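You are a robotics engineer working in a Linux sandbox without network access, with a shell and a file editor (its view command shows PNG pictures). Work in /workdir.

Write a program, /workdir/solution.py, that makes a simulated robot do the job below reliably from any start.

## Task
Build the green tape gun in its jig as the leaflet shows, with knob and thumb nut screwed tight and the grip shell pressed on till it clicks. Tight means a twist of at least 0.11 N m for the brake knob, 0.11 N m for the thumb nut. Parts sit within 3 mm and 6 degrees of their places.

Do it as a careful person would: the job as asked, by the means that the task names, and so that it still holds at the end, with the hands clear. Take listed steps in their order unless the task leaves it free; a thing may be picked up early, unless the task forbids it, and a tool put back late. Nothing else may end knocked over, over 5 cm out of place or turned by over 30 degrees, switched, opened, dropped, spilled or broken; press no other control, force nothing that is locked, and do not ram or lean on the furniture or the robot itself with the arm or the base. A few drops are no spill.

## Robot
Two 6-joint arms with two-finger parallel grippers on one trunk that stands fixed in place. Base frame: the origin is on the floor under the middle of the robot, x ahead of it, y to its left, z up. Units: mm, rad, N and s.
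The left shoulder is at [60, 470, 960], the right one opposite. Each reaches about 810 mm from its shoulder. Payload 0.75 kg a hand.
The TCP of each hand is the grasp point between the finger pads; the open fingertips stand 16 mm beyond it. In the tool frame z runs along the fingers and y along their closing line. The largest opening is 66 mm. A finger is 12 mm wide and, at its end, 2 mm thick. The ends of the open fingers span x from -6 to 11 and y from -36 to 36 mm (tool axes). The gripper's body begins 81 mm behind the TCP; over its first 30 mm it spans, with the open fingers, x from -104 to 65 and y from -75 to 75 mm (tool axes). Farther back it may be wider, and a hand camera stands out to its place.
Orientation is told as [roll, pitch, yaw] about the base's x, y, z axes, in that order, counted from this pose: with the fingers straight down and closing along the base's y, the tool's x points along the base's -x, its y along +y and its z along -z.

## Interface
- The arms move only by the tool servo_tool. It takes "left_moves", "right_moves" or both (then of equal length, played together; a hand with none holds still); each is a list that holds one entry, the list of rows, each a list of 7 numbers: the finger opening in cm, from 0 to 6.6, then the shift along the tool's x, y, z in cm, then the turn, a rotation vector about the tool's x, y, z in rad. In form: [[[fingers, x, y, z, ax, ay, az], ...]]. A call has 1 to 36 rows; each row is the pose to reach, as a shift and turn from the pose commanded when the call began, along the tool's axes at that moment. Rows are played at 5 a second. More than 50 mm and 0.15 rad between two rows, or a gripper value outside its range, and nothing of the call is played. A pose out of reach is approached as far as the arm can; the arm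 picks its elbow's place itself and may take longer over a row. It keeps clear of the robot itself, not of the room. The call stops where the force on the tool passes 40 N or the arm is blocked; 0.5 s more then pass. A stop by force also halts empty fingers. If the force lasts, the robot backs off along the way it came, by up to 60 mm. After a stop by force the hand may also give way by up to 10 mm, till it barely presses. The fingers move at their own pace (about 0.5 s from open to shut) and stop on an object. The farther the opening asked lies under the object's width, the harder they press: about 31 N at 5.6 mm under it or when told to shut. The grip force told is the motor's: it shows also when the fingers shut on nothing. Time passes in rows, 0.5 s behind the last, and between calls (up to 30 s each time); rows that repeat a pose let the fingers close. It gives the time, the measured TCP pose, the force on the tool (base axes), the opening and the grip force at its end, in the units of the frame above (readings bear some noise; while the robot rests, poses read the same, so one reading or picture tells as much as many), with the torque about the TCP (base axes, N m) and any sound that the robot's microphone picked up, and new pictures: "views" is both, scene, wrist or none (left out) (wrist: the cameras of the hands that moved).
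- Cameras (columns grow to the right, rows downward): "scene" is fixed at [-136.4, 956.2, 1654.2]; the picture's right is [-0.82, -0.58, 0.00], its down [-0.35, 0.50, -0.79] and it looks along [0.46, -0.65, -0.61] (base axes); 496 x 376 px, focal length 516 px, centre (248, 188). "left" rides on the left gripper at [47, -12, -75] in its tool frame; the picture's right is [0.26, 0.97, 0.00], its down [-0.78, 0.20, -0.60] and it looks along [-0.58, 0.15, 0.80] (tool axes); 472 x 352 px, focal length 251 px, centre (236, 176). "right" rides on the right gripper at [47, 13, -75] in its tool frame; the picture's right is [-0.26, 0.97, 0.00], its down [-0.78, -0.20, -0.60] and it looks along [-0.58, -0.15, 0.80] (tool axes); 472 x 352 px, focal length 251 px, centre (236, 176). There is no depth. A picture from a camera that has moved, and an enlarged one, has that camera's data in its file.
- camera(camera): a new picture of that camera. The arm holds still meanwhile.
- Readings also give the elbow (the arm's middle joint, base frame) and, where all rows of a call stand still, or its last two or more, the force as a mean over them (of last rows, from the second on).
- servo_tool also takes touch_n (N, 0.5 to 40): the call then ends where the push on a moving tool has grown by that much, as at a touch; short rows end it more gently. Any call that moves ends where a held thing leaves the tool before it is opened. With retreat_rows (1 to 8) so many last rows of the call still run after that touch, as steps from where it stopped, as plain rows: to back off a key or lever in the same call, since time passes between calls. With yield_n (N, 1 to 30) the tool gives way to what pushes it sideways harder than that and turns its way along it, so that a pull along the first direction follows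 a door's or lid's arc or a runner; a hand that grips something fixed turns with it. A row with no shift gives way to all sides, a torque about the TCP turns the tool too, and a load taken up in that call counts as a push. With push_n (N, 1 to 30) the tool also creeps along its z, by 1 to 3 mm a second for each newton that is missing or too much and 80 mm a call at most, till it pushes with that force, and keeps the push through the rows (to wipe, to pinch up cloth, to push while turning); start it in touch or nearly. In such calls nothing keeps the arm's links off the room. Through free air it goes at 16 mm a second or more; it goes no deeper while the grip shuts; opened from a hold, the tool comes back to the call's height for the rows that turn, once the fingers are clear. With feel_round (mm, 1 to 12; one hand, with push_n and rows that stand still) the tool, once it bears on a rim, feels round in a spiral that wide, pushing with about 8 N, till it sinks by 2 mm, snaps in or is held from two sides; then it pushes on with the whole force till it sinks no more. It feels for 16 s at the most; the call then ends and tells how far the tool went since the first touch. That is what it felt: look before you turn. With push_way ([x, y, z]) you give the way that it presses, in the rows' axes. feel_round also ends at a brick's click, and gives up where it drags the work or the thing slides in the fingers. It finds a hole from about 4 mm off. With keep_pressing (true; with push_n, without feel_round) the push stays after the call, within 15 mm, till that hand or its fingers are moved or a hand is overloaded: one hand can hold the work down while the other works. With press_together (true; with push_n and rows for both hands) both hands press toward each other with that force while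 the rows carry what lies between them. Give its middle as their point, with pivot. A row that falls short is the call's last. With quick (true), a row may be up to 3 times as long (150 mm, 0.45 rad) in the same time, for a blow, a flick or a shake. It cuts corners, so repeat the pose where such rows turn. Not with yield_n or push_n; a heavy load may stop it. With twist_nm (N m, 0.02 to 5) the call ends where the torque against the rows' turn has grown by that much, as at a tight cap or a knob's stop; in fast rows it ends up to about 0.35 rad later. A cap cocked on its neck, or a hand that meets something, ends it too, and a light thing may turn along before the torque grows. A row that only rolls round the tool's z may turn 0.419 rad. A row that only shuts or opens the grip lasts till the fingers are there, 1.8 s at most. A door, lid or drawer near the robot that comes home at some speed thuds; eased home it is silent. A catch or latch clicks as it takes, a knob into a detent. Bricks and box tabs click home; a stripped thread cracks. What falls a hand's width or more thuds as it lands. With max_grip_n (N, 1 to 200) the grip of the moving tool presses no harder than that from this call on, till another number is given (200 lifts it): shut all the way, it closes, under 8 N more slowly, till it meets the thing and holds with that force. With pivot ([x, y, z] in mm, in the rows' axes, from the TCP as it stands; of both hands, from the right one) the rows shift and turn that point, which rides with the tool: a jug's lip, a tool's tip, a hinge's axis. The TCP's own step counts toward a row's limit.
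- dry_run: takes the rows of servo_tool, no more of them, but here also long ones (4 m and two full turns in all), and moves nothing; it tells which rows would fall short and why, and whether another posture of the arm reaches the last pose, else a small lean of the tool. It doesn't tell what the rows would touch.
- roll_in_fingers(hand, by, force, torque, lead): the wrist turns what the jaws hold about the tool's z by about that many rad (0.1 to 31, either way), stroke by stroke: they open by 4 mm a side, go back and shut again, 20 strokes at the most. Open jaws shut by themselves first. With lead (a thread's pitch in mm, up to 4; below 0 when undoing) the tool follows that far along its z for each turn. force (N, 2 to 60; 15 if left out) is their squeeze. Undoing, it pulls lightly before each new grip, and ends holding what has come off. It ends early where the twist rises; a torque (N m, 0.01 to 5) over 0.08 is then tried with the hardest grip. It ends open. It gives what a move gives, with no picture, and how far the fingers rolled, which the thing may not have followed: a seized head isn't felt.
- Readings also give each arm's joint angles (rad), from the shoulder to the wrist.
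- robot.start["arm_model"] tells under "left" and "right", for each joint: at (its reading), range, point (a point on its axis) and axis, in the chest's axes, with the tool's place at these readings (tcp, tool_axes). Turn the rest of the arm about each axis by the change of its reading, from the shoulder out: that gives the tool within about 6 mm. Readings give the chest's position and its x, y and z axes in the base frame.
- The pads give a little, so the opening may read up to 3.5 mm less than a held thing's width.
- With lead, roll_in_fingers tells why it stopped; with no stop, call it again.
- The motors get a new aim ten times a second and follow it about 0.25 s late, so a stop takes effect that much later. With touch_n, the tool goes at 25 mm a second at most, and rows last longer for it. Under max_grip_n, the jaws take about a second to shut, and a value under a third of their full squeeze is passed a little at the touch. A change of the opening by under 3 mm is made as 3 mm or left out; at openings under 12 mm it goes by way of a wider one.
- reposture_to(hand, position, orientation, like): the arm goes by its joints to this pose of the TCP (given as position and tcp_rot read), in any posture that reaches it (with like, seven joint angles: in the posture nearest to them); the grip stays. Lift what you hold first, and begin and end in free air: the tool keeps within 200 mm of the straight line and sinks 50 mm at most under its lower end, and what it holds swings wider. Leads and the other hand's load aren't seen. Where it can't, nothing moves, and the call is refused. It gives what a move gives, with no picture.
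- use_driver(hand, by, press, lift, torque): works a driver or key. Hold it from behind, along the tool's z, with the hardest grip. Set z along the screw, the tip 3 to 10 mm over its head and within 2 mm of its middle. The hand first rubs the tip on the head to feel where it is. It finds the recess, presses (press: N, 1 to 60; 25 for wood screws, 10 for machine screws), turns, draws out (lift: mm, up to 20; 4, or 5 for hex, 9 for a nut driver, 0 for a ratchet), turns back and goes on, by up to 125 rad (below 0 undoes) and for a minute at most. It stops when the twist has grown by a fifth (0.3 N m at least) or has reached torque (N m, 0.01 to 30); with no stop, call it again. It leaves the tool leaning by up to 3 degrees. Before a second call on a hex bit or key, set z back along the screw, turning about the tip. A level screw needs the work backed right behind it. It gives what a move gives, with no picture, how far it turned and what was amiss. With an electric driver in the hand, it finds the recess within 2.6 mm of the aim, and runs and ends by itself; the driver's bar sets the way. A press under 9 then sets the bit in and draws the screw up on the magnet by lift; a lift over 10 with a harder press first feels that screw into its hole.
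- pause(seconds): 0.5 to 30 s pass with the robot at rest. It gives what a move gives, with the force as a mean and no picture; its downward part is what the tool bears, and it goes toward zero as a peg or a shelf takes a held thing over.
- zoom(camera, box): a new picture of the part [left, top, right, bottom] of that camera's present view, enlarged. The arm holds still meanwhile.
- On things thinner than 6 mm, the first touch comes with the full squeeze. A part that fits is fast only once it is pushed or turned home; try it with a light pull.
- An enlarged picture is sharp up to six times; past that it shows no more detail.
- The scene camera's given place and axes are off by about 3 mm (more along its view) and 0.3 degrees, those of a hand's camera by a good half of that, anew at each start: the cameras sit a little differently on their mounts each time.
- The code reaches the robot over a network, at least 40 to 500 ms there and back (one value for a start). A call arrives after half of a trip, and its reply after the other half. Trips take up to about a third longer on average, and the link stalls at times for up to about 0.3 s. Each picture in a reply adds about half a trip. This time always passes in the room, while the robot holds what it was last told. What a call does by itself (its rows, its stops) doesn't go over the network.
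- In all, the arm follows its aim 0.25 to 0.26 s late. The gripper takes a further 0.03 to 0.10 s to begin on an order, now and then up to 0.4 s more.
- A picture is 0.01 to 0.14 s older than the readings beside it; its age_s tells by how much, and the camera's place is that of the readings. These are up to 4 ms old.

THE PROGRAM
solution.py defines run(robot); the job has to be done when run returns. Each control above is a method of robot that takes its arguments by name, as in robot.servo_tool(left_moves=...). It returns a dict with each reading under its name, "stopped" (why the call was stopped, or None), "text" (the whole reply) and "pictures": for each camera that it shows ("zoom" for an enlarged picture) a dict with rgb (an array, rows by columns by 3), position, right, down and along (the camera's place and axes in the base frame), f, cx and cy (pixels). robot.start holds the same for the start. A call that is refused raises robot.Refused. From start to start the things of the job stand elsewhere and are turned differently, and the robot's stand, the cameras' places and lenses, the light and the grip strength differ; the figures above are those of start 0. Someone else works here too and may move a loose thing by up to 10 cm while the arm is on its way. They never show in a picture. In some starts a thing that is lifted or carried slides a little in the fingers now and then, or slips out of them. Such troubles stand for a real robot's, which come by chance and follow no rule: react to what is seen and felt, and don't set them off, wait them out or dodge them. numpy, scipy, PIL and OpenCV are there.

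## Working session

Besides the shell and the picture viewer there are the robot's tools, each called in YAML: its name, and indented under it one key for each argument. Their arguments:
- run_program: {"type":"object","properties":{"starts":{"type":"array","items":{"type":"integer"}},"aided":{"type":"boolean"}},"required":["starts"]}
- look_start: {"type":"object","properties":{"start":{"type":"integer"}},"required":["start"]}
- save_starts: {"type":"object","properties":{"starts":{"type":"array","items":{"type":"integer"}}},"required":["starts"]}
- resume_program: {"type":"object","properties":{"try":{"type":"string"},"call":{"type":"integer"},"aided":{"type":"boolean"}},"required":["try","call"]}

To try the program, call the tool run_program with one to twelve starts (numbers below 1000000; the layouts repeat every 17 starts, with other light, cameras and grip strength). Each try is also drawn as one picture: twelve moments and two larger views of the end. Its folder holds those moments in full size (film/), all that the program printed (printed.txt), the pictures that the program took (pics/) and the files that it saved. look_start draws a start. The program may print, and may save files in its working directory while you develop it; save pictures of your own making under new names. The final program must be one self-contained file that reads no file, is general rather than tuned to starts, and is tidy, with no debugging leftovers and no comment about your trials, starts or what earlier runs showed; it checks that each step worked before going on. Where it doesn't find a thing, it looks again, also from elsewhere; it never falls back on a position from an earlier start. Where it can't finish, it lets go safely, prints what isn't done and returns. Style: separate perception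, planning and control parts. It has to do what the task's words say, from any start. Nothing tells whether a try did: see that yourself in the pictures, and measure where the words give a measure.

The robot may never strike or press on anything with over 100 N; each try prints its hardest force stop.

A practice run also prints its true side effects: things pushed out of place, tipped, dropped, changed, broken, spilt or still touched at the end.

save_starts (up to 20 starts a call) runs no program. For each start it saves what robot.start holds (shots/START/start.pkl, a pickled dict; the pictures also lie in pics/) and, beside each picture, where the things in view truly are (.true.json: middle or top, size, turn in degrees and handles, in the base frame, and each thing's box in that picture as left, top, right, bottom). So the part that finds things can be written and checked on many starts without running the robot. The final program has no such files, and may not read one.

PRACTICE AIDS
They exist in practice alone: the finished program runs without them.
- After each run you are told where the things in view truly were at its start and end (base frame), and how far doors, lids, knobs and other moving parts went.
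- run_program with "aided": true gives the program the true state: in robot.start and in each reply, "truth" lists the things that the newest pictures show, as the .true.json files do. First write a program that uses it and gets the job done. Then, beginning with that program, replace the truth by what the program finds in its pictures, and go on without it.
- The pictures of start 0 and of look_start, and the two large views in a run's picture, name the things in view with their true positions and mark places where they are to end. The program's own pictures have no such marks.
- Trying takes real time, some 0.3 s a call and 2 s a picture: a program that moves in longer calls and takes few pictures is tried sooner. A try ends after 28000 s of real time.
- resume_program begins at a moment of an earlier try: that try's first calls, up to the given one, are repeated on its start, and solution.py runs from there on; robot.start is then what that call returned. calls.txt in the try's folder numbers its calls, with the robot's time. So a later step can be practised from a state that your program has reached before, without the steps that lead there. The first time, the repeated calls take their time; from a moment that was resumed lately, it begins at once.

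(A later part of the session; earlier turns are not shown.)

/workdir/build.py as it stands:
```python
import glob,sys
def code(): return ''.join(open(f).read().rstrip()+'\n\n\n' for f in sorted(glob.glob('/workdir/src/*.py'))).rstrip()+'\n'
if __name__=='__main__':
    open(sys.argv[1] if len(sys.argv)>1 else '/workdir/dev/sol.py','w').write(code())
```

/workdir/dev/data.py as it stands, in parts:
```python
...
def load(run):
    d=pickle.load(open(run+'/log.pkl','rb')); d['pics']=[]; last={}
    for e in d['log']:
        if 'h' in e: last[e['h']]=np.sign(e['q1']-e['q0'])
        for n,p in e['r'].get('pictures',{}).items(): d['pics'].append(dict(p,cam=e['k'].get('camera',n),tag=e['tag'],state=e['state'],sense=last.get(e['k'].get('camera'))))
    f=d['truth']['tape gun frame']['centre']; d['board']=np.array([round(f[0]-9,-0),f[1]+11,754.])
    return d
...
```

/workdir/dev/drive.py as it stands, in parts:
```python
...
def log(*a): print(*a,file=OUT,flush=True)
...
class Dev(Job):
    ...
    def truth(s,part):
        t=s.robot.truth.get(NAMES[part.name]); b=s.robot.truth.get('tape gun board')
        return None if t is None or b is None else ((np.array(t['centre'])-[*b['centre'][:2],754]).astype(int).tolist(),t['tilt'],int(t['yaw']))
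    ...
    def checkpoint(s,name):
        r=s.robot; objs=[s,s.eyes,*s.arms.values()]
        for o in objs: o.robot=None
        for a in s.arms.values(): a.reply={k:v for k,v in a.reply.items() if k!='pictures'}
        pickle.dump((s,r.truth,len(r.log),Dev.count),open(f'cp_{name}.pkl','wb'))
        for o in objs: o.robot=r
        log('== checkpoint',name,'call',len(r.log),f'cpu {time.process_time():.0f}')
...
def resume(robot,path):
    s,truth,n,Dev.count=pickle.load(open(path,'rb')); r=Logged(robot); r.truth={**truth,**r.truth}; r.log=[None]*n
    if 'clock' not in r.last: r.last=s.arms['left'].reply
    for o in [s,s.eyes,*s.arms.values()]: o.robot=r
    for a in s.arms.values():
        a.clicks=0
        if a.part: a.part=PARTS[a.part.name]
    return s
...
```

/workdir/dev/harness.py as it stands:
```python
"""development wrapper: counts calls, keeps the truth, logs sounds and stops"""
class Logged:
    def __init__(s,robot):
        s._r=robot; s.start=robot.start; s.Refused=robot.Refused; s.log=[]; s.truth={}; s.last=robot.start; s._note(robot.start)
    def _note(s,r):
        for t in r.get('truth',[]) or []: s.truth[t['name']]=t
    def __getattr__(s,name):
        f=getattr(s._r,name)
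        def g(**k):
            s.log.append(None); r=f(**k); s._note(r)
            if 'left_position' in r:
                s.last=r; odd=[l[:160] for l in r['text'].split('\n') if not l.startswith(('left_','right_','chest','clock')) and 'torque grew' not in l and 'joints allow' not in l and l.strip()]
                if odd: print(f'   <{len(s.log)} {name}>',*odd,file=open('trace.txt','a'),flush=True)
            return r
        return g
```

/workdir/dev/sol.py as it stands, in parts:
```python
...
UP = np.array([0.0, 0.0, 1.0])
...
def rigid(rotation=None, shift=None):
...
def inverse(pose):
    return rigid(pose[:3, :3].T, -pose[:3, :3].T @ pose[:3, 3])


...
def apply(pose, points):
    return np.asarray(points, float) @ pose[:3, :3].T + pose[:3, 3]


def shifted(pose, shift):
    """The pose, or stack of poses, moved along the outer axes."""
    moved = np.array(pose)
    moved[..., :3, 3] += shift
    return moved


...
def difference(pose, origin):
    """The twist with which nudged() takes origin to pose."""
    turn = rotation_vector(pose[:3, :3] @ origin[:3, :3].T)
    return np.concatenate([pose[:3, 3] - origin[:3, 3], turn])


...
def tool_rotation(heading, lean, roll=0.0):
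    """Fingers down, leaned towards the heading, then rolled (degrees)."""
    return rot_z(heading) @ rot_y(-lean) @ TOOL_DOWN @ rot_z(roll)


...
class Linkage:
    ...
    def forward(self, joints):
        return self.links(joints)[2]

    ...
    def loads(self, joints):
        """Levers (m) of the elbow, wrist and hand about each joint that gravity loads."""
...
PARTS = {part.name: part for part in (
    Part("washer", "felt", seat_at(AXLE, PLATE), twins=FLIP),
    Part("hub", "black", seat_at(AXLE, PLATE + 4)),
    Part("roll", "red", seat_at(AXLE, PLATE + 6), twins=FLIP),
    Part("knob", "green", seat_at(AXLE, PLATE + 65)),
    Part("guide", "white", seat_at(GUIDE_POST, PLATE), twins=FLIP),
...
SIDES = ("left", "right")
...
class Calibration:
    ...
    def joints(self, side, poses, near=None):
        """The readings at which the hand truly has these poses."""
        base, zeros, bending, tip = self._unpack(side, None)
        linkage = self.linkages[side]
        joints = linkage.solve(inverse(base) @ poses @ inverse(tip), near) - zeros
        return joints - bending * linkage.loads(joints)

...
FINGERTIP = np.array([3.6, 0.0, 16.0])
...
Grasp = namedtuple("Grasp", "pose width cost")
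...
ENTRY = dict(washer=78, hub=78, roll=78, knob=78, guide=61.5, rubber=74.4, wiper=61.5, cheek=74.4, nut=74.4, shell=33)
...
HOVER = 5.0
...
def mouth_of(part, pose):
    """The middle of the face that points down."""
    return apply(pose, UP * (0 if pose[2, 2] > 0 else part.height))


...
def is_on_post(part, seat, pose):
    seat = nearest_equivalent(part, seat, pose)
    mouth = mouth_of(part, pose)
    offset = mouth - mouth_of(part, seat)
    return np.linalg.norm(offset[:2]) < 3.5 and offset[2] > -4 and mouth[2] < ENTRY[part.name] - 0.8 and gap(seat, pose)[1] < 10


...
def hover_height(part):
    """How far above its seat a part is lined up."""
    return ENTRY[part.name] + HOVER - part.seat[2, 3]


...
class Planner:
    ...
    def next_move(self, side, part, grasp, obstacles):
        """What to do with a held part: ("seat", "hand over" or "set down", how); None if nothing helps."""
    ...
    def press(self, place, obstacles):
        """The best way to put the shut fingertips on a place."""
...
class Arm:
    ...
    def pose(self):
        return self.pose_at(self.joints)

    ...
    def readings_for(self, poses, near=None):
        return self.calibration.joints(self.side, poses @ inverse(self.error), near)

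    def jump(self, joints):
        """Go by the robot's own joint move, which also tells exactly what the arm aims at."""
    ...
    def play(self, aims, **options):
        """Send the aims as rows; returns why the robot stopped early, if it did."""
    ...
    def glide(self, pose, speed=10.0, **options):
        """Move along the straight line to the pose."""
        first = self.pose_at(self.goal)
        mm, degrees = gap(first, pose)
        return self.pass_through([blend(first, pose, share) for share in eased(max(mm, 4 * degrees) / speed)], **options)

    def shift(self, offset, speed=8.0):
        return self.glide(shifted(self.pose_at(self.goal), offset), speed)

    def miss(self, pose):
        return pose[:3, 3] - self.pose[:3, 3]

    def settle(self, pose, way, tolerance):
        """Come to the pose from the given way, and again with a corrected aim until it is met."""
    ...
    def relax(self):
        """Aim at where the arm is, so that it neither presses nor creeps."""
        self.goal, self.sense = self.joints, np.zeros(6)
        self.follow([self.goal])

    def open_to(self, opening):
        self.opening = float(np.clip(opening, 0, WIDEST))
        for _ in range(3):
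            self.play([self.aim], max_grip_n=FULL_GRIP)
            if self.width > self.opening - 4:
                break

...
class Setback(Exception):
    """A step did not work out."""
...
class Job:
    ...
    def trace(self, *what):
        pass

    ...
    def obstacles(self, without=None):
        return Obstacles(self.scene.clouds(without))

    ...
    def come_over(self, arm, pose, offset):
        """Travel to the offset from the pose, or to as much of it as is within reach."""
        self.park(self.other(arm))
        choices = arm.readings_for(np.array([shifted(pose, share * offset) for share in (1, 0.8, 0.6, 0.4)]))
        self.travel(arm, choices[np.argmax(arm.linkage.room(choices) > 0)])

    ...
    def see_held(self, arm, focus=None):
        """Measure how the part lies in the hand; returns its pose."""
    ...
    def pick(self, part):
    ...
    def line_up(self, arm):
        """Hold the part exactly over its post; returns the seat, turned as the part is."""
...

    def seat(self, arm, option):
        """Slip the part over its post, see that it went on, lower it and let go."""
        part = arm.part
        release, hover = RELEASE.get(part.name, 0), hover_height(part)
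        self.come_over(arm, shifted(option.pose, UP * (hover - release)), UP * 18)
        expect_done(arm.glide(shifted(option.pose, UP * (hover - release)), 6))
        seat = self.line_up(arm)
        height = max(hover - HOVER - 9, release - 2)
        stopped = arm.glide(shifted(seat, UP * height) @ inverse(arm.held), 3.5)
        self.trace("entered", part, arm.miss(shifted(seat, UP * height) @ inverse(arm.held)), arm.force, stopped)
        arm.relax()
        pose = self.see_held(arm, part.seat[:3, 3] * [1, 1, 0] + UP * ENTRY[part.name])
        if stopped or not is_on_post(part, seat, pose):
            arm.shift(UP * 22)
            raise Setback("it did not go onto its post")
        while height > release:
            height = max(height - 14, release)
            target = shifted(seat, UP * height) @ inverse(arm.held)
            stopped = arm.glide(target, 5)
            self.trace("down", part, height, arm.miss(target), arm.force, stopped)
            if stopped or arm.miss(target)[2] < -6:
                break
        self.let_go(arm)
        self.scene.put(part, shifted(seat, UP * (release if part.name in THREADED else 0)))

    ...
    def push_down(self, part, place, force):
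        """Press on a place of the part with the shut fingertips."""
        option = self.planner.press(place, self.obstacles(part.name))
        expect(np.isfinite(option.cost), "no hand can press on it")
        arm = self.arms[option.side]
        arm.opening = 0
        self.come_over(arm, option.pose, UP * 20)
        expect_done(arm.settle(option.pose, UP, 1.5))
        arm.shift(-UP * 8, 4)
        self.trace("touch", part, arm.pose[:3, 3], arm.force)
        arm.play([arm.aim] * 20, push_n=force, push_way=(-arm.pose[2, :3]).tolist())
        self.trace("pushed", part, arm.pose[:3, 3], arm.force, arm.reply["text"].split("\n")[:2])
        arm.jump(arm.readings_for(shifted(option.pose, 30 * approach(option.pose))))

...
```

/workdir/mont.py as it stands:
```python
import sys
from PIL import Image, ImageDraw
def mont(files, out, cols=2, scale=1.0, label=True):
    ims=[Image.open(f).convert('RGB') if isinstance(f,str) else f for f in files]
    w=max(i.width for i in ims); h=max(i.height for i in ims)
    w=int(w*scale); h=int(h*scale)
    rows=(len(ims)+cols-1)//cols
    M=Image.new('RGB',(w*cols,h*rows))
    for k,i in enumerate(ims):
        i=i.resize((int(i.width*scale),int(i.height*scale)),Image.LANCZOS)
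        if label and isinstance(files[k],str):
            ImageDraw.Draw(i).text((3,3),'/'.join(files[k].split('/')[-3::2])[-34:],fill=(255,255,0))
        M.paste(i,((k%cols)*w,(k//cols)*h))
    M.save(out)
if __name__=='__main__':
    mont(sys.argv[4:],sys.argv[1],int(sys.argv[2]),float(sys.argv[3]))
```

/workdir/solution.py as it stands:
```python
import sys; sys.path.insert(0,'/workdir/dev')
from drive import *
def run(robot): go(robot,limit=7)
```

```bash
cd /workdir; grep -v "stroke\|turned" runs/017_start2/trace.txt | cut -c1-190 | head -150
```

```text
   <3 servo_tool> left joints allow a turn about the tool's z of: [1.745, -4.189]
   <5 servo_tool> left joints allow a turn about the tool's z of: [1.745, -4.189]
   <7 servo_tool> left joints allow a turn about the tool's z of: [3.142, -2.793]
   <9 servo_tool> left joints allow a turn about the tool's z of: [4.363, -1.571]
   <11 servo_tool> left joints allow a turn about the tool's z of: [3.316, -2.618]
   <13 servo_tool> left joints allow a turn about the tool's z of: [2.618, -3.316]
   <15 servo_tool> left joints allow a turn about the tool's z of: [3.142, -2.793]
   <16 servo_tool> right joints allow a turn about the tool's z of: [4.189, -1.745]
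   <18 servo_tool> right joints allow a turn about the tool's z of: [4.189, -1.745]
   <20 servo_tool> right joints allow a turn about the tool's z of: [2.793, -3.142]
   <22 servo_tool> right joints allow a turn about the tool's z of: [1.571, -4.363]
   <24 servo_tool> right joints allow a turn about the tool's z of: [2.618, -3.316]
   <26 servo_tool> right joints allow a turn about the tool's z of: [3.316, -2.618]
   <28 servo_tool> right joints allow a turn about the tool's z of: [2.793, -3.142]
[28 55s] found roll [ 82.7 321.6  24. ]
[28 55s] found hub [-168.1  213.7   23.6]
[28 55s] found shell [  96.1 -255.1    5.4]
[28 55s] found cheek [  25.8 -254.9    9.8]
[28 55s] found wiper [  27.1 -386.6   -9.3]
[28 55s] found rubber [ -17.8 -164.1   25.4]
[28 55s] found knob [ 85.3 226.1   4.5]
[28 55s] found washer [-74.7 175.8  10.9]
[28 55s] found nut [-107.1   13.4    5.4]
[28 55s] found guide [ -63.  -191.6   25. ]
== checkpoint washer call 28 cpu 29
   <29 servo_tool> left joints allow a turn about the tool's z of: [1.571, -4.363]
[31 90s] lying washer v1 sup 0.78 sc 8.2 [-75.  176.6  11.1] tilt 1 ([-75, 175, 11], 0, -90) cam [3.2 0.4]
   <32 servo_tool> left joints allow a turn about the tool's z of: [1.571, -4.538]
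   <33 servo_tool> left joints allow a turn about the tool's z of: [1.571, -4.538]
[33 94s] at grasp washer left [ 1.8 -1.9  2. ]
   <34 servo_tool> left joints allow a turn about the tool's z of: [1.571, -4.538]
   <35 servo_tool> left joints allow a turn about the tool's z of: [1.571, -4.538]
[35 98s] shut washer 33.4 34
   <36 servo_tool> left joints allow a turn about the tool's z of: [1.571, -4.363]
[38 100s] held washer v2 sup 0.74 sc 4.5 [-76.6 175.1  51.7] tilt 1 ([-77, 174, 52], 0, -84) cam [0.5 0.2] in [-0.2  0.1 11.3] w 33.4
[38 100s] move washer left seat
   <39 servo_tool> left joints allow a turn about the tool's z of: [2.618, -3.316]
   <40 servo_tool> left joints allow a turn about the tool's z of: [2.618, -3.316]
[42 108s] held washer v3 sup 0.72 sc 5.2 [45.  74.1 84.6] tilt 1 ([44, 74, 85], 1, -45) cam [0.8 0.3] in [-0.4  0.  11.7] w 33.4
[42 108s] line up washer [0.1 1.4 0.4] 1.2
   <43 servo_tool> left joints allow a turn about the tool's z of: [2.618, -3.316]
   <44 servo_tool> left joints allow a turn about the tool's z of: [2.618, -3.316]
[44 113s] entered washer [ 1.  -0.5  1.5] [-0.7  1.1  0.2]
   <45 servo_tool> left joints allow a turn about the tool's z of: [2.618, -3.316]
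[47 114s] held washer v4 sup 0.79 sc 5.9 [44.9 76.2 68.8] tilt 1 ([44, 76, 69], 1, -45) cam [0.5 0.3] in [-0.3  0.2 11.5] w 33.4
   <48 servo_tool> left joints allow a turn about the tool's z of: [2.618, -3.316]
[48 117s] down washer 52.0 [-0.  -0.2  0.8] [ 1.2 -1.3  1.7]
   <49 servo_tool> left joints allow a turn about the tool's z of: [2.618, -3.491]
[49 119s] down washer 38.0 [-0.3 -0.3 -0.3] [ 1.4 -0.9  1.8]
   <50 servo_tool> left joints allow a turn about the tool's z of: [2.618, -3.491]
[50 121s] down washer 24.0 [ 0.3  0.1 -0.7] [ 0.5 -0.1  1.7]
   <51 servo_tool> left joints allow a turn about the tool's z of: [2.618, -3.491]
[51 123s] down washer 10.0 [ 0.9 -0.   0.4] [-1.   1.5  2. ]
   <52 servo_tool> left joints allow a turn about the tool's z of: [2.618, -3.491]
[52 124s] down washer 7 [ 0.9 -0.2  0.8] [0.  1.1 3.1]
   <53 servo_tool> left joints allow a turn about the tool's z of: [2.618, -3.491]
   <54 servo_tool> left joints allow a turn about the tool's z of: [2.618, -3.491]
   <55 servo_tool> left joints allow a turn about the tool's z of: [2.618, -3.491]
   <56 servo_tool> left joints allow a turn about the tool's z of: [2.618, -3.491]
[58 130s] seated washer v5 sup 0.82 sc 7.9 [45.  75.6  4.8] tilt 1 ([45, 75, 5], 0, -45) cam [0.4 0.1]
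== checkpoint hub call 58 cpu 33
   <59 servo_tool> left joints allow a turn about the tool's z of: [0.698, -5.411]
[61 139s] lying hub v6 sup 0.76 sc 9.3 [-168.1  215.4   24.5] tilt 11 ([-168, 214, 24], 11, 95) cam [0.4 0.1]
   <62 servo_tool> left joints allow a turn about the tool's z of: [0.698, -5.411]
   <63 servo_tool> left joints allow a turn about the tool's z of: [0.698, -5.411]
[63 144s] at grasp hub left [ 0.1 -1.1  1.5]
   <64 servo_tool> left joints allow a turn about the tool's z of: [0.698, -5.411]
   <65 servo_tool> left joints allow a turn about the tool's z of: [0.698, -5.411]
[65 147s] shut hub 21.1 22
   <66 servo_tool> left joints allow a turn about the tool's z of: [0.698, -5.236]
[67 149s] held hub v7 sup 0.77 sc 6.3 [-167.5  215.9   65.4] tilt 11 ([-167, 215, 64], 11, 94) cam [0.1 0. ] in [14.5  0.2 28. ] w 21.1
[67 149s] move hub left seat
   <68 servo_tool> left joints allow a turn about the tool's z of: [2.967, -2.967]
   <69 servo_tool> left joints allow a turn about the tool's z of: [2.967, -2.967]
   <70 servo_tool> left joints allow a turn about the tool's z of: [2.967, -2.967]
[71 162s] held hub v8 sup 0.73 sc 6.5 [ 45.6  75.7 111.5] tilt 1 ([45, 75, 111], 1, -153) cam [0.6 0.2] in [14.4  0.3 28.1] w 21.1
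[71 162s] line up hub [-0.3 -0.3  2. ] 0.7
   <72 servo_tool> left joints allow a turn about the tool's z of: [2.967, -2.967]
   <73 servo_tool> left joints allow a turn about the tool's z of: [2.967, -2.967]
   <74 servo_tool> left joints allow a turn about the tool's z of: [2.967, -2.967]
   <75 servo_tool> left joints allow a turn about the tool's z of: [2.967, -2.967]
[75 171s] entered hub [-0.3 -0.4  0.5] [-0.6  0.2  1.1]
   <76 servo_tool> left joints allow a turn about the tool's z of: [2.967, -2.967]
[77 172s] held hub v9 sup 0.75 sc 6.7 [45.1 75.8 99. ] tilt 1 ([44, 75, 99], 0, -153) cam [0.6 0.2] in [14.5  0.2 28. ] w 21.1
   <78 servo_tool> left joints allow a turn about the tool's z of: [2.967, -2.967]
[78 175s] down hub 48.0 [ 0.4 -0.4 -0. ] [-0.6 -0.4  0. ]
   <79 servo_tool> left joints allow a turn about the tool's z of: [2.967, -2.967]
[79 177s] down hub 34.0 [ 0.6 -0.3  1.2] [-0.3  0.2  1.8]
   <80 servo_tool> left joints allow a turn about the tool's z of: [2.967, -2.967]
[80 179s] down hub 20.0 [ 0.6 -0.3  0.8] [-0.3 -1.   1. ]
   <81 servo_tool> left joints allow a turn about the tool's z of: [2.967, -2.967]
[81 181s] down hub 6.0 [ 0.6 -0.4  0.7] [0.8 0.4 1.9]
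   <82 servo_tool> left joints allow a turn about the tool's z of: [2.967, -2.967]
[82 182s] down hub 0 [ 0.1  0.  -0.7] [0.1 0.2 3.7]
   <83 servo_tool> left joints allow a turn about the tool's z of: [2.967, -2.967]
   <84 servo_tool> left joints allow a turn about the tool's z of: [2.967, -2.967]
   <85 servo_tool> left joints allow a turn about the tool's z of: [2.967, -2.967]
   <86 servo_tool> left joints allow a turn about the tool's z of: [2.967, -2.967]
[87 188s] seated hub v10 sup 0.77 sc 9.9 [46.  75.4 37.6] tilt 0 ([45, 75, 37], 0, -154) cam [0.4 0.2]
== checkpoint roll call 87 cpu 37
   <88 servo_tool> left joints allow a turn about the tool's z of: [3.665, -2.269]
[89 196s] lying roll v11 sup 0.82 sc 8.7 [ 81.4 321.1  24.6] tilt 0 ([82, 321, 24], 0, 81) cam [0. 0.]
   <90 servo_tool> left joints allow a turn about the tool's z of: [3.665, -2.269]
   <91 servo_tool> left joints allow a turn about the tool's z of: [3.665, -2.269]
   <92 servo_tool> left joints allow a turn about the tool's z of: [3.665, -2.269]
   <93 servo_tool> left joints allow a turn about the tool's z of: [3.665, -2.269]
[93 205s] at grasp roll left [-2.2  0.1 -0.9]
   <94 servo_tool> left joints allow a turn about the tool's z of: [3.665, -2.269]
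   <95 servo_tool> left joints allow a turn about the tool's z of: [3.665, -2.269]
[95 207s] shut roll 12.6 13
   <96 servo_tool> left joints allow a turn about the tool's z of: [3.665, -2.269]
[97 210s] held roll v12 sup 0.80 sc 4.6 [ 84.1 321.6  61.9] tilt 0 ([85, 321, 62], 0, 85) cam [0. 0.] in [  9.1 -44.6  25.3] w 12.5
[97 210s] move roll left seat
   <98 servo_tool> left joints allow a turn about the tool's z of: [3.491, -2.443]
   <99 servo_tool> left joints allow a turn about the tool's z of: [3.491, -2.443]
[100 216s] held roll v13 sup 0.79 sc 4.6 [ 44.3  76.  102.9] tilt 1 ([44, 76, 103], 1, 58) cam [0.6 0.1] in [  9.3 -44.7  25.7] w 12.5
[100 216s] line up roll [ 1.7 -0.9  4.1] 1.1
   <101 servo_tool> left joints allow a turn about the tool's z of: [3.491, -2.443]
   <102 servo_tool> left joints allow a turn about the tool's z of: [3.491, -2.443]
   <103 servo_tool> left joints allow a turn about the tool's z of: [3.491, -2.443]
   <104 servo_tool> left joints allow a turn about the tool's z of: [3.491, -2.443]
[104 225s] entered roll [-0.1 -0.8 -0.1] [ 1.2 -0.8  0.1]
   <105 servo_tool> left joints allow a turn about the tool's z of: [3.491, -2.443]
[106 226s] held roll v14 sup 0.80 sc 4.7 [46.2 77.4 92.7] tilt 1 ([46, 77, 93], 1, 58) cam [0.4 0.1] in [  9.3 -44.8  25.6] w 12.5
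   <107 servo_tool> left joints allow a turn about the tool's z of: [3.491, -2.443]
[107 229s] down roll 46.0 [-0.7 -1.9  0.3] [ 1.6 -0.1  0.2]
   <108 servo_tool> left joints allow a turn about the tool's z of: [3.491, -2.443]
[108 231s] down roll 32.0 [-0.3 -0.4 -0.3] [0.5 0.4 0.1]
   <109 servo_tool> left joints allow a turn about the tool's z of: [3.491, -2.443]
[109 232s] down roll 18.0 [-0.   0.1 -0.4] [ 1.2 -0.3  0.1]
   <110 servo_tool> left joints allow a turn about the tool's z of: [3.491, -2.443]
   <111 servo_tool> left joints allow a turn about the tool's z of: [3.491, -2.443]
   <112 servo_tool> left joints allow a turn about the tool's z of: [3.491, -2.443]
   <113 servo_tool> left joints allow a turn about the tool's z of: [3.491, -2.443]
[115 238s] seated roll v15 sup 0.83 sc 9.1 [45.4 74.8 33.8] tilt 0 ([45, 75, 34], 0, 58) cam [0.4 0.1]
== checkpoint knob call 115 cpu 42
   <116 servo_tool> left joints allow a turn about the tool's z of: [5.236, -0.873]
[118 248s] lying knob v16 sup 0.78 sc 7.3 [ 85.4 225.    9.3] tilt 0 ([85, 225, 8], 0, -121) cam [0.5 0.1]
   <119 servo_tool> left joints allow a turn about the tool's z of: [4.014, -2.094]
[121 256s] lying knob v17 sup 0.80 sc 8.6 [ 84.5 225.1   9.1] tilt 0 ([85, 225, 8], 0, -121) cam [0.5 0.1]
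   <122 servo_tool> left joints allow a turn about the tool's z of: [4.014, -2.094]
   <123 servo_tool> left joints allow a turn about the tool's z of: [4.014, -2.094]
[123 261s] at grasp knob left [-0.3  0.8 -0.5]
   <124 servo_tool> left joints allow a turn about the tool's z of: [4.014, -2.094]
   <125 servo_tool> left joints allow a turn about the tool's z of: [4.014, -2.094]
[125 264s] shut knob 28.9 29.5
   <126 servo_tool> left joints allow a turn about the tool's z of: [3.84, -2.094]
[128 266s] held knob v18 sup 0.83 sc 6.8 [ 84.2 224.8  47.7] tilt 0 ([84, 224, 47], 0, -121) cam [1.  0.2] in [ 4.4 -0.1 11.1] w 28.9
[128 266s] move knob left seat
   <129 servo_tool> left joints allow a turn about the tool's z of: [2.967, -2.967]
```

```bash
cd /workdir; sed -i "s/and 'torque grew' not in l and l.strip()/and 'torque grew' not in l and 'joints allow' not in l and l.strip()/" dev/harness.py; grep -v "joints allow" runs/017_start2/trace.txt | cut -c1-190 | sed -n '/move knob/,$p' | head -24; ls runs/017_start2/v02*jpg | head -8
```

```text
[128 266s] move knob left seat
[132 274s] held knob v19 sup 0.83 sc 7.9 [44.9 75.  89.6] tilt 1 ([45, 75, 89], 1, -162) cam [0.7 0. ] in [ 4.6 -0.  11.2] w 28.9
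[132 274s] line up knob [1.4 0.3 1.3] 1.0
[135 281s] entered knob [-1.   0.4 -5.8] [-3.2  2.1  5.7]
[138 282s] held knob v20 sup 0.82 sc 7.6 [47.3 75.  86.2] tilt 0 ([48, 74, 86], 1, -161) cam [0.5 0.1] in [ 4.6 -0.1 11.1] w 28.9
!! knob: it did not go onto its post
[139 285s] move knob left seat
[143 289s] held knob v21 sup 0.82 sc 7.8 [46.  76.3 90.5] tilt 0 ([46, 76, 90], 0, -161) cam [0.6 0.1] in [ 4.5 -0.  11.3] w 28.9
[143 289s] line up knob [ 0.7 -1.   0.4] 0.1
[145 294s] entered knob [-1.4  0.1 -5.3] [-1.8  2.9 10.5]
[148 295s] held knob v22 sup 0.83 sc 7.3 [47.3 75.  85.4] tilt 1 ([47, 74, 85], 1, -161) cam [0.6 0.1] in [ 4.6 -0.1 11. ] w 28.9
!! knob: it did not go onto its post
[149 298s] move knob left seat
[153 302s] held knob v23 sup 0.82 sc 7.6 [44.8 74.8 91.3] tilt 0 ([45, 74, 91], 0, -163) cam [0.3 0.1] in [ 4.6 -0.1 11. ] w 28.9
[153 302s] line up knob [ 1.9  0.3 -0.3] 0.0
[155 307s] entered knob [-0.7  0.7 -5.8] [-4.3  2.6 10. ]
[158 308s] held knob v24 sup 0.82 sc 7.3 [46.7 74.5 85.8] tilt 0 ([47, 74, 85], 0, -163) cam [0.7 0.2] in [ 4.7 -0.1 11. ] w 28.9
!! knob: it did not go onto its post
[159 311s] move knob left seat
[163 314s] held knob v25 sup 0.81 sc 6.8 [46.2 75.8 91. ] tilt 0 ([46, 75, 90], 0, -161) cam [0.4 0.1] in [ 4.6 -0.1 11. ] w 28.9
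[163 314s] line up knob [ 0.6 -0.6 -0. ] 0.3
[165 319s] entered knob [-1.1  1.1 -5.8] [-5.2  4.5 10.1]
[168 320s] held knob v26 sup 0.81 sc 6.7 [47.5 74.7 86.6] tilt 1 ([48, 74, 86], 1, -161) cam [0.5 0.2] in [ 4.7 -0.1 10.9] w 28.9
!! knob: it did not go onto its post
runs/017_start2/v020a_held_knob.jpg
runs/017_start2/v020b_held_knob.jpg
runs/017_start2/v021a_held_knob.jpg
runs/017_start2/v021b_held_knob.jpg
runs/017_start2/v022a_held_knob.jpg
runs/017_start2/v022b_held_knob.jpg
runs/017_start2/v023a_held_knob.jpg
runs/017_start2/v023b_held_knob.jpg
```

```bash
cd /workdir && cut -c1-250 runs/012_start2/printed.txt | tail -22; sed -n 1,40p runs/012_start2/solution.py | cut -c1-250; python3 mont.py /tmp/m.png 2 1 runs/017_start2/v021b_held_knob.jpg runs/017_start2/v022b_held_knob.jpg
```

```text
Traceback (most recent call last):
  File "solution.py", line 23, in run
    arm.grip(42,rows=2); arm.follow(np.r_[path[::-2],path[:1]])
                         ~~~~~~~~~~^^^^^^^^^^^^^^^^^^^^^^^^^^^^
  File "/workdir/dev/sol.py", line 1618, in follow
    return self.play(aims, **options)
           ~~~~~~~~~^^^^^^^^^^^^^^^^^
  File "/workdir/dev/sol.py", line 1600, in play
    self.note(self.robot.servo_tool(**{self.side + "_moves": [np.c_[rows, turns][:count].tolist()]}, **options))
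              ~~~~~~~~~~~~~~~~~~~~~^^^^^^^^^^^^^^^^^^^^^^^^^^^^^^^^^^^^^^^^^^^^^^^^^^^^^^^^^^^^^^^^^^^^^^^^^^^^
  File "/workdir/dev/harness.py", line 11, in g
    r=f(**k); s._note(r)
Refused: row 2 steps farther than a row can; nothing moved
import sys; sys.path.insert(0,'/workdir/dev')
from drive import *
def run(robot):
    job=resume(robot,'/workdir/runs/011_start2/cp_roll.pkl'); n='knob'
    part=PARTS[n]; c,o=job.planner.route(part,job.scene.bodies[n],Obstacles(job.scene.clouds()),Obstacles(job.scene.clouds(n)))
    job.pick(part,o); arm=job.arms[o.side]
    s=job.planner.seatings(arm.side,part,[Grasp(inverse(arm.held),arm.width,0)],Obstacles(job.scene.clouds()))[0]; print('seat cost',s.cost)
    h=hover_height(part); job.travel(arm,arm.readings_for(shifted(s.pose,UP*(h+18)))); arm.glide(shifted(s.pose,UP*h),6)
    seat=job.line_up(arm,h); top=shifted(seat,UP*h)@inverse(arm.held); job.checkpoint('hover')
    for d in (4,6,8,10,12,14):
        t=shifted(top,-UP*d); arm.glide(t,4); job.trace('down',part,d,mouth_of(part,arm.pose@arm.held),arm.miss(t),arm.force,job.truth(part))
        if arm.miss(t)[2]<-3: break
    job.see_held(arm); arm.glide(shifted(t,UP*2)); z=mouth_of(part,arm.pose@arm.held)[2]
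    job.let_go(arm); job.check(arm,part); job.checkpoint('placed')
    w,P=job.planner.stroke(arm.side,part,Obstacles(job.scene.clouds(n))); rise=z-part.seat[2,3]
    arm.opening=42; job.travel(arm,arm.readings_for(shifted(P[0],UP*(rise+25))))
    for k in range(14):
        Q=shifted(P,UP*rise); arm.settle(Q[0],UP,1.0)
        shots=job.eyes.look(arm,part.seat[:3,3]+UP*(rise+4),30); pose,su=job.refit(part,shifted(part.seat,UP*rise),shots,certainty([.5,.5,2],2)); job.trace('screw',part,shots,pose,su); rise=pose[2,3]-part.seat[2,3]
        Q=shifted(P,UP*rise); arm.grip(0,10,7); f0=arm.force; t0=arm.torque
        path=arm.readings_for(Q); m=len(path)//2
        arm.follow(path[1:m]); a=(arm.miss(Q[m-1]),arm.force,arm.torque[2]); arm.follow(path[m:]); job.trace('stroke',part,k,arm.width,float(t0[2]),*a,arm.miss(Q[-1]),arm.force,float(arm.torque[2]),arm.reply['stopped'] or '',[l for l in arm.reply['te
        arm.grip(42,rows=2); arm.follow(np.r_[path[::-2],path[:1]])
    job.checkpoint('screwed')
```

View /tmp/m.png

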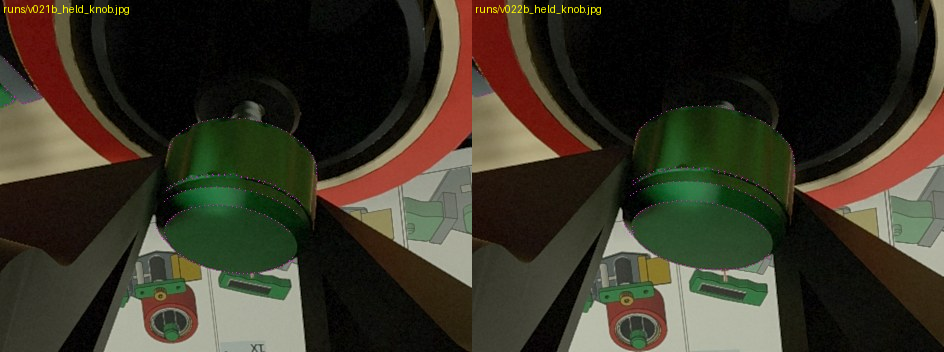

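```bash
cd /workdir && cut -c1-250 runs/012_start2/printed.txt | grep -v "^ \|Trace" | head -22; grep -v "joints allow" runs/017_start2/trace.txt | grep "^   <" | head; sed -n 133,138p runs/017_start2/calls.txt | cut -c1-200
```

```text
[92 211s] lying knob v14 sup 0.77 at [ 86.7 225.    5.9] tilt 2.2 truth (array([ 85., 225.,   8.]), 0, -121.0) cam [0.5 0.1]
[94 216s] at grasp knob [-0.2  0.4 -0.3  0.1 -0.   0.1]
[98 221s] held knob v15 sup 0.78 at [ 85.  226.3  50.6] tilt 3.0 truth (array([ 84., 226.,  51.]), 1, -121.0) cam [0.9 0.3] in hand [ 5.5  0.2 12.5] [-0.27, -0.01, -0.96] w 28.9
seat cost 1.1137380255424636
[102 228s] held knob v16 sup 0.75 at [42.1 76.6 88.3] tilt 1.2 truth (array([42., 76., 88.]), 2, -132.0) cam [0.5 0.1] in hand [ 6.3  0.1 10.9] [-0.28, -0.0, -0.96] w 28.9
[102 228s] line up knob [ 3.6 -1.2  2.7] 1.2
[108 237s] held knob v17 sup 0.78 at [46.5 75.3 91.2] tilt 0.7 truth (array([46., 75., 91.]), 3, -132.0) cam [0.6 0.2] in hand [ 6.1  0.2 11.7] [-0.29, -0.01, -0.96] w 28.9
[108 237s] line up knob [-0.9  0.1 -0.2] 0.65
[115 249s] held knob v18 sup 0.77 at [44.5 74.5 91.1] tilt 0.5 truth (array([44., 74., 91.]), 4, -132.0) cam [1.  0.2] in hand [ 6.2  0.1 11.5] [-0.28, 0.0, -0.96] w 28.9
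[115 249s] line up knob [ 1.1  1.1 -0.1] 0.5
[120 257s] held knob v19 sup 0.79 at [46.4 75.  91.7] tilt 0.3 truth (array([46., 75., 91.]), 3, -132.0) cam [0.9 0.1] in hand [ 6.2  0.1 11.5] [-0.29, -0.0, -0.96] w 28.9
[120 257s] line up knob [-0.8  0.4 -0.7] 0.31
checkpoint hover call 125 cpu 4
[126 270s] down knob 4 [45.6 75.7 79.4] [ 0.  -0.1 -0.4 -0.2  0.1  0.1] [ 1.2 -0.1  1.9] (array([45., 76., 87.]), 3, -132.0)
[127 272s] down knob 6 [45.  76.  75.6] [ 0.7 -0.4  1.4 -0.2  0.1  0.2] [ 0.4 -0.7  0. ] (array([45., 76., 84.]), 3, -132.0)
[128 273s] down knob 8 [45.3 75.7 74.3] [ 0.3 -0.2  0.7 -0.1 -0.   0.1] [-0.4  0.8  1.7] (array([45., 76., 82.]), 0, -132.0)
[129 275s] down knob 10 [45.4 75.7 74.2] [ 0.2 -0.2 -1.2 -0.   0.1  0.1] [-0.8  1.4  6.6] (array([45., 76., 82.]), 0, -132.0)
[130 277s] down knob 12 [45.6 75.6 74.2] [-0.  -0.1 -3.2 -0.   0.1  0.1] [-1.8  1.9  8.5] (array([45., 76., 82.]), 0, -132.0)
[132 277s] held knob v20 sup 0.77 at [44.9 76.2 83. ] tilt 2.7 truth (array([45., 76., 82.]), 0, -132.0) cam [1.1 0.3] in hand [ 6.3  0.1 11.1] [-0.33, 0.01, -0.94] w 28.9
[138 285s] seated knob v21 sup 0.61 at [45.  76.2 82.4] tilt 5.7 truth (array([46., 76., 82.]), 0, -132.0) cam [1.3 0.3]
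checkpoint placed call 138 cpu 5
[142 294s] screw knob v22 sup 0.75 at [46.1 75.6 83.2] tilt 1.6 truth (array([46., 76., 82.]), 0, -132.0) cam [0. 0.]
133 276.6 s servo_tool
134 278.8 s servo_tool
135 280.9 s servo_tool
136 281.9 s servo_tool
137 282.2 s camera
138 282.8 s zoom
```

```bash
cd /workdir && python3 - <<'EOF'
p='src/80_job.py'; s=open(p).read()
old=s[s.index("        height = max(hover - HOVER - 9, release - 2)"):s.index("        while height > release:")]
new='''        height = max(hover - HOVER - 9, release)
        self.enter(arm, seat, height)
'''
s=s.replace(old,new)
s=s.replace('''    def seat(self, arm, option):''','''    def enter(self, arm, seat, height):
        """Lower the part onto its post, feeling for the hole if it comes to rest on the tip."""
        part = arm.part
        tip = part.seat[:3, 3] * [1, 1, 0] + UP * ENTRY[part.name]
        target = shifted(seat, UP * height) @ inverse(arm.held)
        stopped = arm.glide(target, 3)
        self.trace("entered", part, arm.miss(target), arm.force, stopped)
        arm.relax()
        if is_on_post(part, seat, self.see_held(arm, tip)):
            return
        arm.press(6, feel_round=4)
        self.trace("felt", part, arm.miss(target), arm.force)
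        if not is_on_post(part, seat, self.see_held(arm, tip)):
            arm.jump(arm.readings_for(shifted(arm.pose, UP * 22)))
            raise Setback("it did not go onto its post")

    def seat(self, arm, option):''')
s=s.replace('''        arm.play([arm.aim] * 20, push_n=force, push_way=(-arm.pose[2, :3]).tolist())
''','''        arm.press(force, 20)
''')
open(p,'w').write(s)
p='src/60_control.py'; s=open(p).read()
s=s.replace('''    def open_to(self''','''    def press(self, force, rows=6, **options):
        """Push straight down with the force."""
        self.play([self.aim] * rows, push_n=force, push_way=(-self.pose[2, :3]).tolist(), **options)
        self.unsure = True

    def open_to(self''')
open(p,'w').write(s)
EOF
python3 build.py; cat > solution.py <<'EOF'
import sys; sys.path.insert(0,'/workdir/dev')
from drive import *
import sol
def run(robot):
    job=resume(robot,'/workdir/runs/017_start2/cp_knob.pkl'); part=PARTS['knob']; arm=job.arms['left']
    while not arm.part: job.pick(part)
    job.checkpoint('knobheld')
    _,option=job.planner.next_move(arm.side,part,Grasp(inverse(arm.held),arm.width,0),job.obstacles())
    hover=hover_height(part); log('joints',arm.readings_for(option.pose).round(2).tolist())
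    for off in ((0,0),(0,0),(.8,0),(-.8,0),(0,1.3),(0,-1.3),(2.5,0),(-2,-2)):
        job.come_over(arm,shifted(option.pose,UP*(hover-6)),UP*18); arm.glide(shifted(option.pose,UP*(hover-6)),6)
        seat=shifted(job.line_up(arm),[*off,0]); log('OFF',off); arm.settle(shifted(seat,UP*hover)@inverse(arm.held),UP,.5)
        for h in (13,11,9,7,5):
            t=shifted(seat,UP*h)@inverse(arm.held); arm.glide(t,3,views='wrist' if h==11 else 'none'); log('   ',h,mouth_of(part,arm.pose@arm.held)-mouth_of(part,job.scene.seat(part)),arm.force,job.truth(part) if h==11 else '')
        arm.relax()
        if mouth_of(part,arm.pose@arm.held)[2]>76:
            job.see_held(arm); arm.press(6,feel_round=4); log('   felt',mouth_of(part,arm.pose@arm.held)-mouth_of(part,job.scene.seat(part)),arm.force); job.see_held(arm)
        arm.jump(arm.readings_for(shifted(arm.pose,UP*25))); job.see_held(arm)
        if abs(apply(arm.held,part.mesh.centre)[2]-11)>4: break
EOF
```

```text
(no output)
```

resume_program:
  try: "017_start2"
  call: 115
  aided: true

```text
start 2: the program ran to its end; ended at 647 s after 222 calls; force stops 0; side effects: gun knob is still touched; picture: runs/018_start2/film.png
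truly, at the start (base frame, mm): felt washer middle [430.0, 175.0, 765.0], turned -90.0 degrees; tape hub middle [337.0, 214.0, 778.0], turned 95.0 degrees; red tape roll middle [587.0, 321.0, 778.0], turned 81.0 degrees; rubber roller middle [487.0, -164.0, 780.0], turned -117.0 degrees; guide roller middle [442.0, -192.0, 780.0], turned -17.0 degrees; tape wiper middle [533.0, -386.0, 745.0], turned -5.0 degrees; cheek plate middle [530.0, -255.0, 765.0], turned -90.0 degrees; brake knob middle [590.0, 225.0, 762.0], turned -121.0 degrees; thumb nut middle [399.0, 14.0, 760.0], turned 11.0 degrees; grip shell middle [600.0, -255.0, 761.0], turned -90.0 degrees; tape gun board middle [505.0, 0.0, 757.0], turned -90.0 degrees; tape gun frame middle [514.0, -11.0, 793.0], turned -90.0 degrees
truly, at the end (base frame, mm): tape hub middle [554.0, 84.0, 794.0], turned -155.0 degrees; red tape roll middle [554.0, 84.0, 790.0], turned 56.0 degrees; rubber roller middle [487.0, -164.0, 780.0], turned -117.0 degrees; guide roller middle [442.0, -192.0, 780.0], turned -17.0 degrees; tape wiper middle [533.0, -386.0, 745.0], turned -5.0 degrees; cheek plate middle [530.0, -255.0, 765.0], turned -90.0 degrees; brake knob middle [556.0, 72.0, 840.0], turned -110.0 degrees; thumb nut middle [399.0, 14.0, 760.0], turned 11.0 degrees; grip shell middle [600.0, -255.0, 761.0], turned -90.0 degrees; tape gun frame middle [517.0, -2.0, 797.0], turned -90.0 degrees; tape gun board middle [505.0, 0.0, 757.0], turned -90.0 degrees; tape gun leaflet middle [768.0, -9.0, 873.0], turned -87.0 degrees; orange gun brake knob middle [721.0, -464.0, 823.0], turned to 0.0 degrees (shut 0.0, open 180.0)
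truly, parts that move: orange gun brake knob turns from 0 (shut) to 180 (open) degrees: 0 at the start, 0 to 0 on the way, 0 at the end; orange gun hub turns from 0 (shut) to 360 (open) degrees: -0 at the start, -0 to -0 on the way, -0 at the end; orange gun tape guide turns from 0 (shut) to 38 (open) degrees: -0.2 at the start, -0.2 to -0.2 on the way, -0.2 at the end; orange gun roller turns from 0 (shut) to 360 (open) degrees: -0 at the start, -0 to -0 on the way, -0 at the end
```

```bash
cd /workdir && sed -n '/knobheld/,$p' runs/018_start2/trace.txt | cut -c1-200 | head -70
```

```text
== checkpoint knobheld call 129 cpu 7
joints [0.65, 0.77, 1.19, 0.08, 0.68, -0.05]
[133 277s] held knob v19 sup 0.85 sc 8.1 [45.3 74.7 90.2] tilt 0 ([45, 74, 90], 0, -103) cam [0.7 0.1] in [ 4.1 -0.1 11.6] w 28.9
[133 277s] line up knob [0.7 0.7 0.8] 0.4
OFF (0, 0)
    13 [-0.7  1.1 11. ] [-1.2  0.9  1.8] 
    11 [ 0.2  0.2 11.1] [ 0.5 -0.8  0.6] ([46, 75, 87], 1, -104)
    9 [0.2 0.3 9.2] [0.5 1.2 2.2] 
    7 [0.4 0.2 8.8] [-1.6  1.2  4.7] 
    5 [ 0.9 -0.   8.6] [-2.5  0.5  7.7] 
[145 296s] held knob v20 sup 0.83 sc 7.9 [45.6 76.1 85.5] tilt 0 ([46, 75, 85], 0, -104) cam [0.3 0.1] in [ 4.2 -0.1 11.4] w 28.9
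   <146 servo_tool> the left tool went since the first touch: [-5.9, 4.0, -4.5] stopped in row 6 (left hand): it sank and bears again, or is held from two sides; the commanded pose is now the measured
   felt [-1.3  0.5  6.5] [-3.7  2.8  3.9]
[148 316s] held knob v21 sup 0.81 sc 6.9 [44.4 76.9 83.2] tilt 0 ([45, 76, 82], 0, -104) cam [0.4 0.1] in [ 4.3 -0.1 10.6] w 28.9
[151 318s] held knob v22 sup 0.82 sc 7.6 [44.1 77.9 81.3] tilt 1 ([43, 79, 84], 2, -103) cam [3.6 1.3] in [ 4.2 -0.  10.7] w 29.0
[155 323s] held knob v23 sup 0.84 sc 8.4 [42.9 77.6 94.3] tilt 3 ([43, 77, 94], 4, -104) cam [0.3 0.1] in [ 4.1 -0.1 10.8] w 28.9
[155 323s] line up knob [ 2.4 -1.5 -3.4] 3.3
[161 333s] held knob v24 sup 0.84 sc 8.4 [46.3 75.7 91.4] tilt 0 ([46, 75, 91], 1, -104) cam [0.5 0.1] in [ 4.1 -0.  10.9] w 28.9
[161 333s] line up knob [-0.8  0.1 -0.5] 0.2
OFF (0, 0)
    13 [-0.3  0.5 12.4] [-2.7  2.2  1. ] 
    11 [-0.   0.3 12.2] [ 0.5 -0.6  2. ] ([45, 75, 88], 0, -104)
    9 [0.1 0.3 9.5] [-0.9  0.3  0.8] 
    7 [0.3 0.2 8.5] [-0.5  1.2  2.5] 
    5 [0.6 0.1 8.4] [-3.5  3.5  5.1] 
[172 349s] held knob v25 sup 0.83 sc 7.9 [45.6 76.1 85.3] tilt 0 ([46, 75, 85], 1, -104) cam [0.2 0.1] in [ 4.2 -0.1 10.7] w 28.9
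   <173 servo_tool> the left tool went since the first touch: [-2.9, 0.2, -5.0] stopped in row 6 (left hand): it sank and bears again, or is held from two sides; the commanded pose is now the measured
   felt [ 1.4 -1.   6.6] [-2.1  1.8  2.5]
[175 361s] held knob v26 sup 0.83 sc 7.4 [45.2 76.3 83.1] tilt 1 ([46, 75, 82], 0, -105) cam [0.6 0.1] in [ 5.2 -0.   9.4] w 28.9
[178 364s] held knob v27 sup 0.83 sc 8.1 [44.6 78.  81.5] tilt 1 ([43, 79, 84], 2, -105) cam [3.5 1. ] in [ 5.2 -0.1  9.4] w 29.0
[182 369s] held knob v28 sup 0.83 sc 8.2 [42.3 78.6 94.8] tilt 5 ([42, 78, 93], 5, -106) cam [0.7 0.1] in [ 5.1 -0.   9.6] w 29.0
[182 369s] line up knob [ 3.8 -2.6 -3.9] 4.7
[185 372s] held knob v29 sup 0.84 sc 8.3 [46.2 75.8 91.9] tilt 0 ([47, 75, 91], 0, -105) cam [0.7 0.2] in [5.1 0.  9.6] w 29.0
[185 372s] line up knob [-0.9  0.2 -0.9] 0.3
OFF (0.8, 0)
    13 [ 2.  -1.6 14.9] [0.1 0.4 2. ] 
    11 [ 1.7 -1.3 13.3] [0.  0.  1.5] ([47, 74, 89], 1, -105)
    9 [ 0.6 -0.5 10.2] [ 1.4 -0.3  1.2] 
    7 [ 0.7 -0.5  9.7] [-2.2  0.6  5.5] 
    5 [ 1.1 -0.8  9.5] [-2.   2.5  6.4] 
[196 388s] held knob v30 sup 0.83 sc 7.8 [45.9 75.4 85.4] tilt 0 ([46, 75, 85], 1, -105) cam [0.6 0.1] in [ 5.1 -0.1  9.4] w 29.0
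   <197 servo_tool> the left tool went since the first touch: [-2.3, -0.2, -3.6] stopped in row 6 (left hand): it sank and bears again, or is held from two sides; the commanded pose is now the measure
   felt [ 0.5 -1.1  7.1] [-3.9  3.3  3.4]
[199 405s] held knob v31 sup 0.84 sc 7.6 [45.6 75.7 83.4] tilt 1 ([46, 74, 83], 0, -104) cam [1.  0.2] in [ 5.4 -0.1  9. ] w 28.9
[202 407s] held knob v32 sup 0.82 sc 7.5 [43.8 77.3 83.5] tilt 1 ([43, 77, 85], 2, -104) cam [2.4 0.6] in [ 5.4 -0.1  9. ] w 29.0
[206 412s] held knob v33 sup 0.83 sc 8.0 [41.9 77.9 94.1] tilt 6 ([42, 77, 94], 7, -106) cam [0.3 0.1] in [ 5.3 -0.   9.2] w 28.9
[206 412s] line up knob [ 3.1 -1.5 -3.2] 6.1
[210 418s] held knob v34 sup 0.83 sc 7.7 [44.8 76.  88.6] tilt 1 ([45, 75, 88], 0, -106) cam [0.5 0.1] in [ 5.4 -0.1  9. ] w 28.9
[210 418s] line up knob [ 0.9 -0.2  2.3] 0.5
OFF (-0.8, 0)
    13 [-1.  -0.  13.7] [0.7 0.1 1.2] 
    11 [-0.8 -0.1 11.7] [-0.4 -0.3  0.8] ([45, 75, 87], 0, -106)
    9 [-0.9 -0.3 10.6] [ 0.3 -1.1  1.4] 
    7 [-0.4 -0.3  8.7] [0.  0.9 6.5] 
    5 [-0.4 -0.3  6.7] [-1.8  1.   4.9] 
[225 442s] held knob v35 sup 0.81 sc 7.7 [44.1 77.5 82. ] tilt 1 ([43, 78, 85], 2, -106) cam [3.8 1.1] in [ 5.5 -0.1  9. ] w 29.0
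[229 447s] held knob v36 sup 0.83 sc 8.1 [41.2 79.3 94.8] tilt 10 ([41, 78, 94], 10, -106) cam [0.3 0.1] in [ 5.3 -0.1  9.3] w 29.0
[229 447s] line up knob [ 3.5 -2.4 -3.9] 10.1
[232 451s] held knob v37 sup 0.83 sc 8.0 [45.  76.4 92.7] tilt 0 ([46, 75, 92], 1, -106) cam [0.9 0.1] in [ 5.5 -0.1  9.1] w 29.0
[232 451s] line up knob [-0.  -0.3 -1.7] 0.3
OFF (0, 1.3)
    13 [-0.2  1.4 14.7] [0.9 0.5 1.9] 
    11 [ 0.2  1.3 13. ] [ 0.6 -0.7  1.5] ([46, 76, 88], 1, -106)
    9 [ 0.2  1.1 11. ] [ 0.8 -1.3  1.8] 
    7 [-0.   0.9  9.7] [ 0.5 -0.5  3.7] 
    5 [-0.1  0.4  9.3] [-0.9 -0.1  5. ] 
[245 470s] held knob v38 sup 0.82 sc 7.8 [39.9 80.4 87.1] tilt 3 ([41, 80, 86], 2, -106) cam [1.  0.1] in [ 5.5 -0.2  8.8] w 28.9
[249 476s] held knob v39 sup 0.84 sc 8.4 [44.6 77.7 91.8] tilt 8 ([44, 77, 91], 9, -106) cam [0.6 0.2] in [ 5.4 -0.   9.3] w 28.9
[249 476s] line up knob [ 0.9 -1.5 -0.9] 8.2
[253 482s] held knob v40 sup 0.83 sc 7.9 [45.8 75.7 92. ] tilt 0 ([46, 75, 91], 1, -106) cam [0.6 0.1] in [ 5.5 -0.1  9.1] w 28.9
```

```bash
cd /workdir && cat > solution.py <<'EOF'
import sys; sys.path.insert(0,'/workdir/dev')
from drive import *
def run(robot):
    job=resume(robot,'/workdir/runs/017_start2/cp_knob.pkl'); D=[]; rng=np.random.default_rng(0)
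    for side,place,head,lean in (('left',[-90,120,0],-20,30),('right',[-80,-90,0],65,30)):
        arm=job.arms[side]; T=rigid(tool_rotation(head,lean),place)@rigid(None,-FINGERTIP)
        arm.opening=0; job.come_over(arm,T,UP*30); arm.glide(shifted(T,-UP*3),4); arm.relax(); a0=arm.aim.copy(); q0=arm.joints
        base=arm.readings_for(T@rigid(None,UP*4),q0)-arm.readings_for(T,q0)
        for k in range(14):
            a=a0+base*rng.uniform(.5,1.5)+np.array([0,.03,.02,0,0,0])*rng.uniform(0,1)+rng.uniform(-1,1,6)*[.01,.005,.005,.04,.03,.02]
            arm.play([(a+arm.aim)/2,a,a,a,a]); D.append((side,arm.aim.copy(),arm.joints.copy(),arm.force,arm.torque,arm.linkage))
            if arm.reply['stopped']: break
        arm.goal=arm.joints; arm.relax(); arm.shift(UP*40)
    pickle.dump(D,open('stiff.pkl','wb'))
EOF
cat > dev/s1.py <<'EOF'
from data import *
import sys
D=pickle.load(open(sys.argv[1],'rb')); np.set_printoptions(precision=3)
for side in SIDES:
    X=[];Y=[]
    for s,a,q,F,T,L in D:
        if s!=side: continue
        J=np.array([difference(L.forward(q+1e-4*e),L.forward(q))/1e-4 for e in np.eye(6)]); J[:,:3]/=1000
        X.append(a-q); Y.append(-J@np.r_[F,T]); 
    X,Y=np.array(X),np.array(Y); print(side,'F range',np.array([d[3] for d in D if d[0]==side]).min(0),np.array([d[3] for d in D if d[0]==side]).max(0),'loads',L.loads(q))
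    for i in range(6):
        k,c=np.polyfit(X[:,i],Y[:,i],1); print(i,f'k {k:.1f} off {-c/k*1000:.1f} mrad  span {np.ptp(X[:,i])*1000:.0f} res {np.std(Y[:,i]-k*X[:,i]-c):.3f}')
EOF
```

```text
(no output)
```

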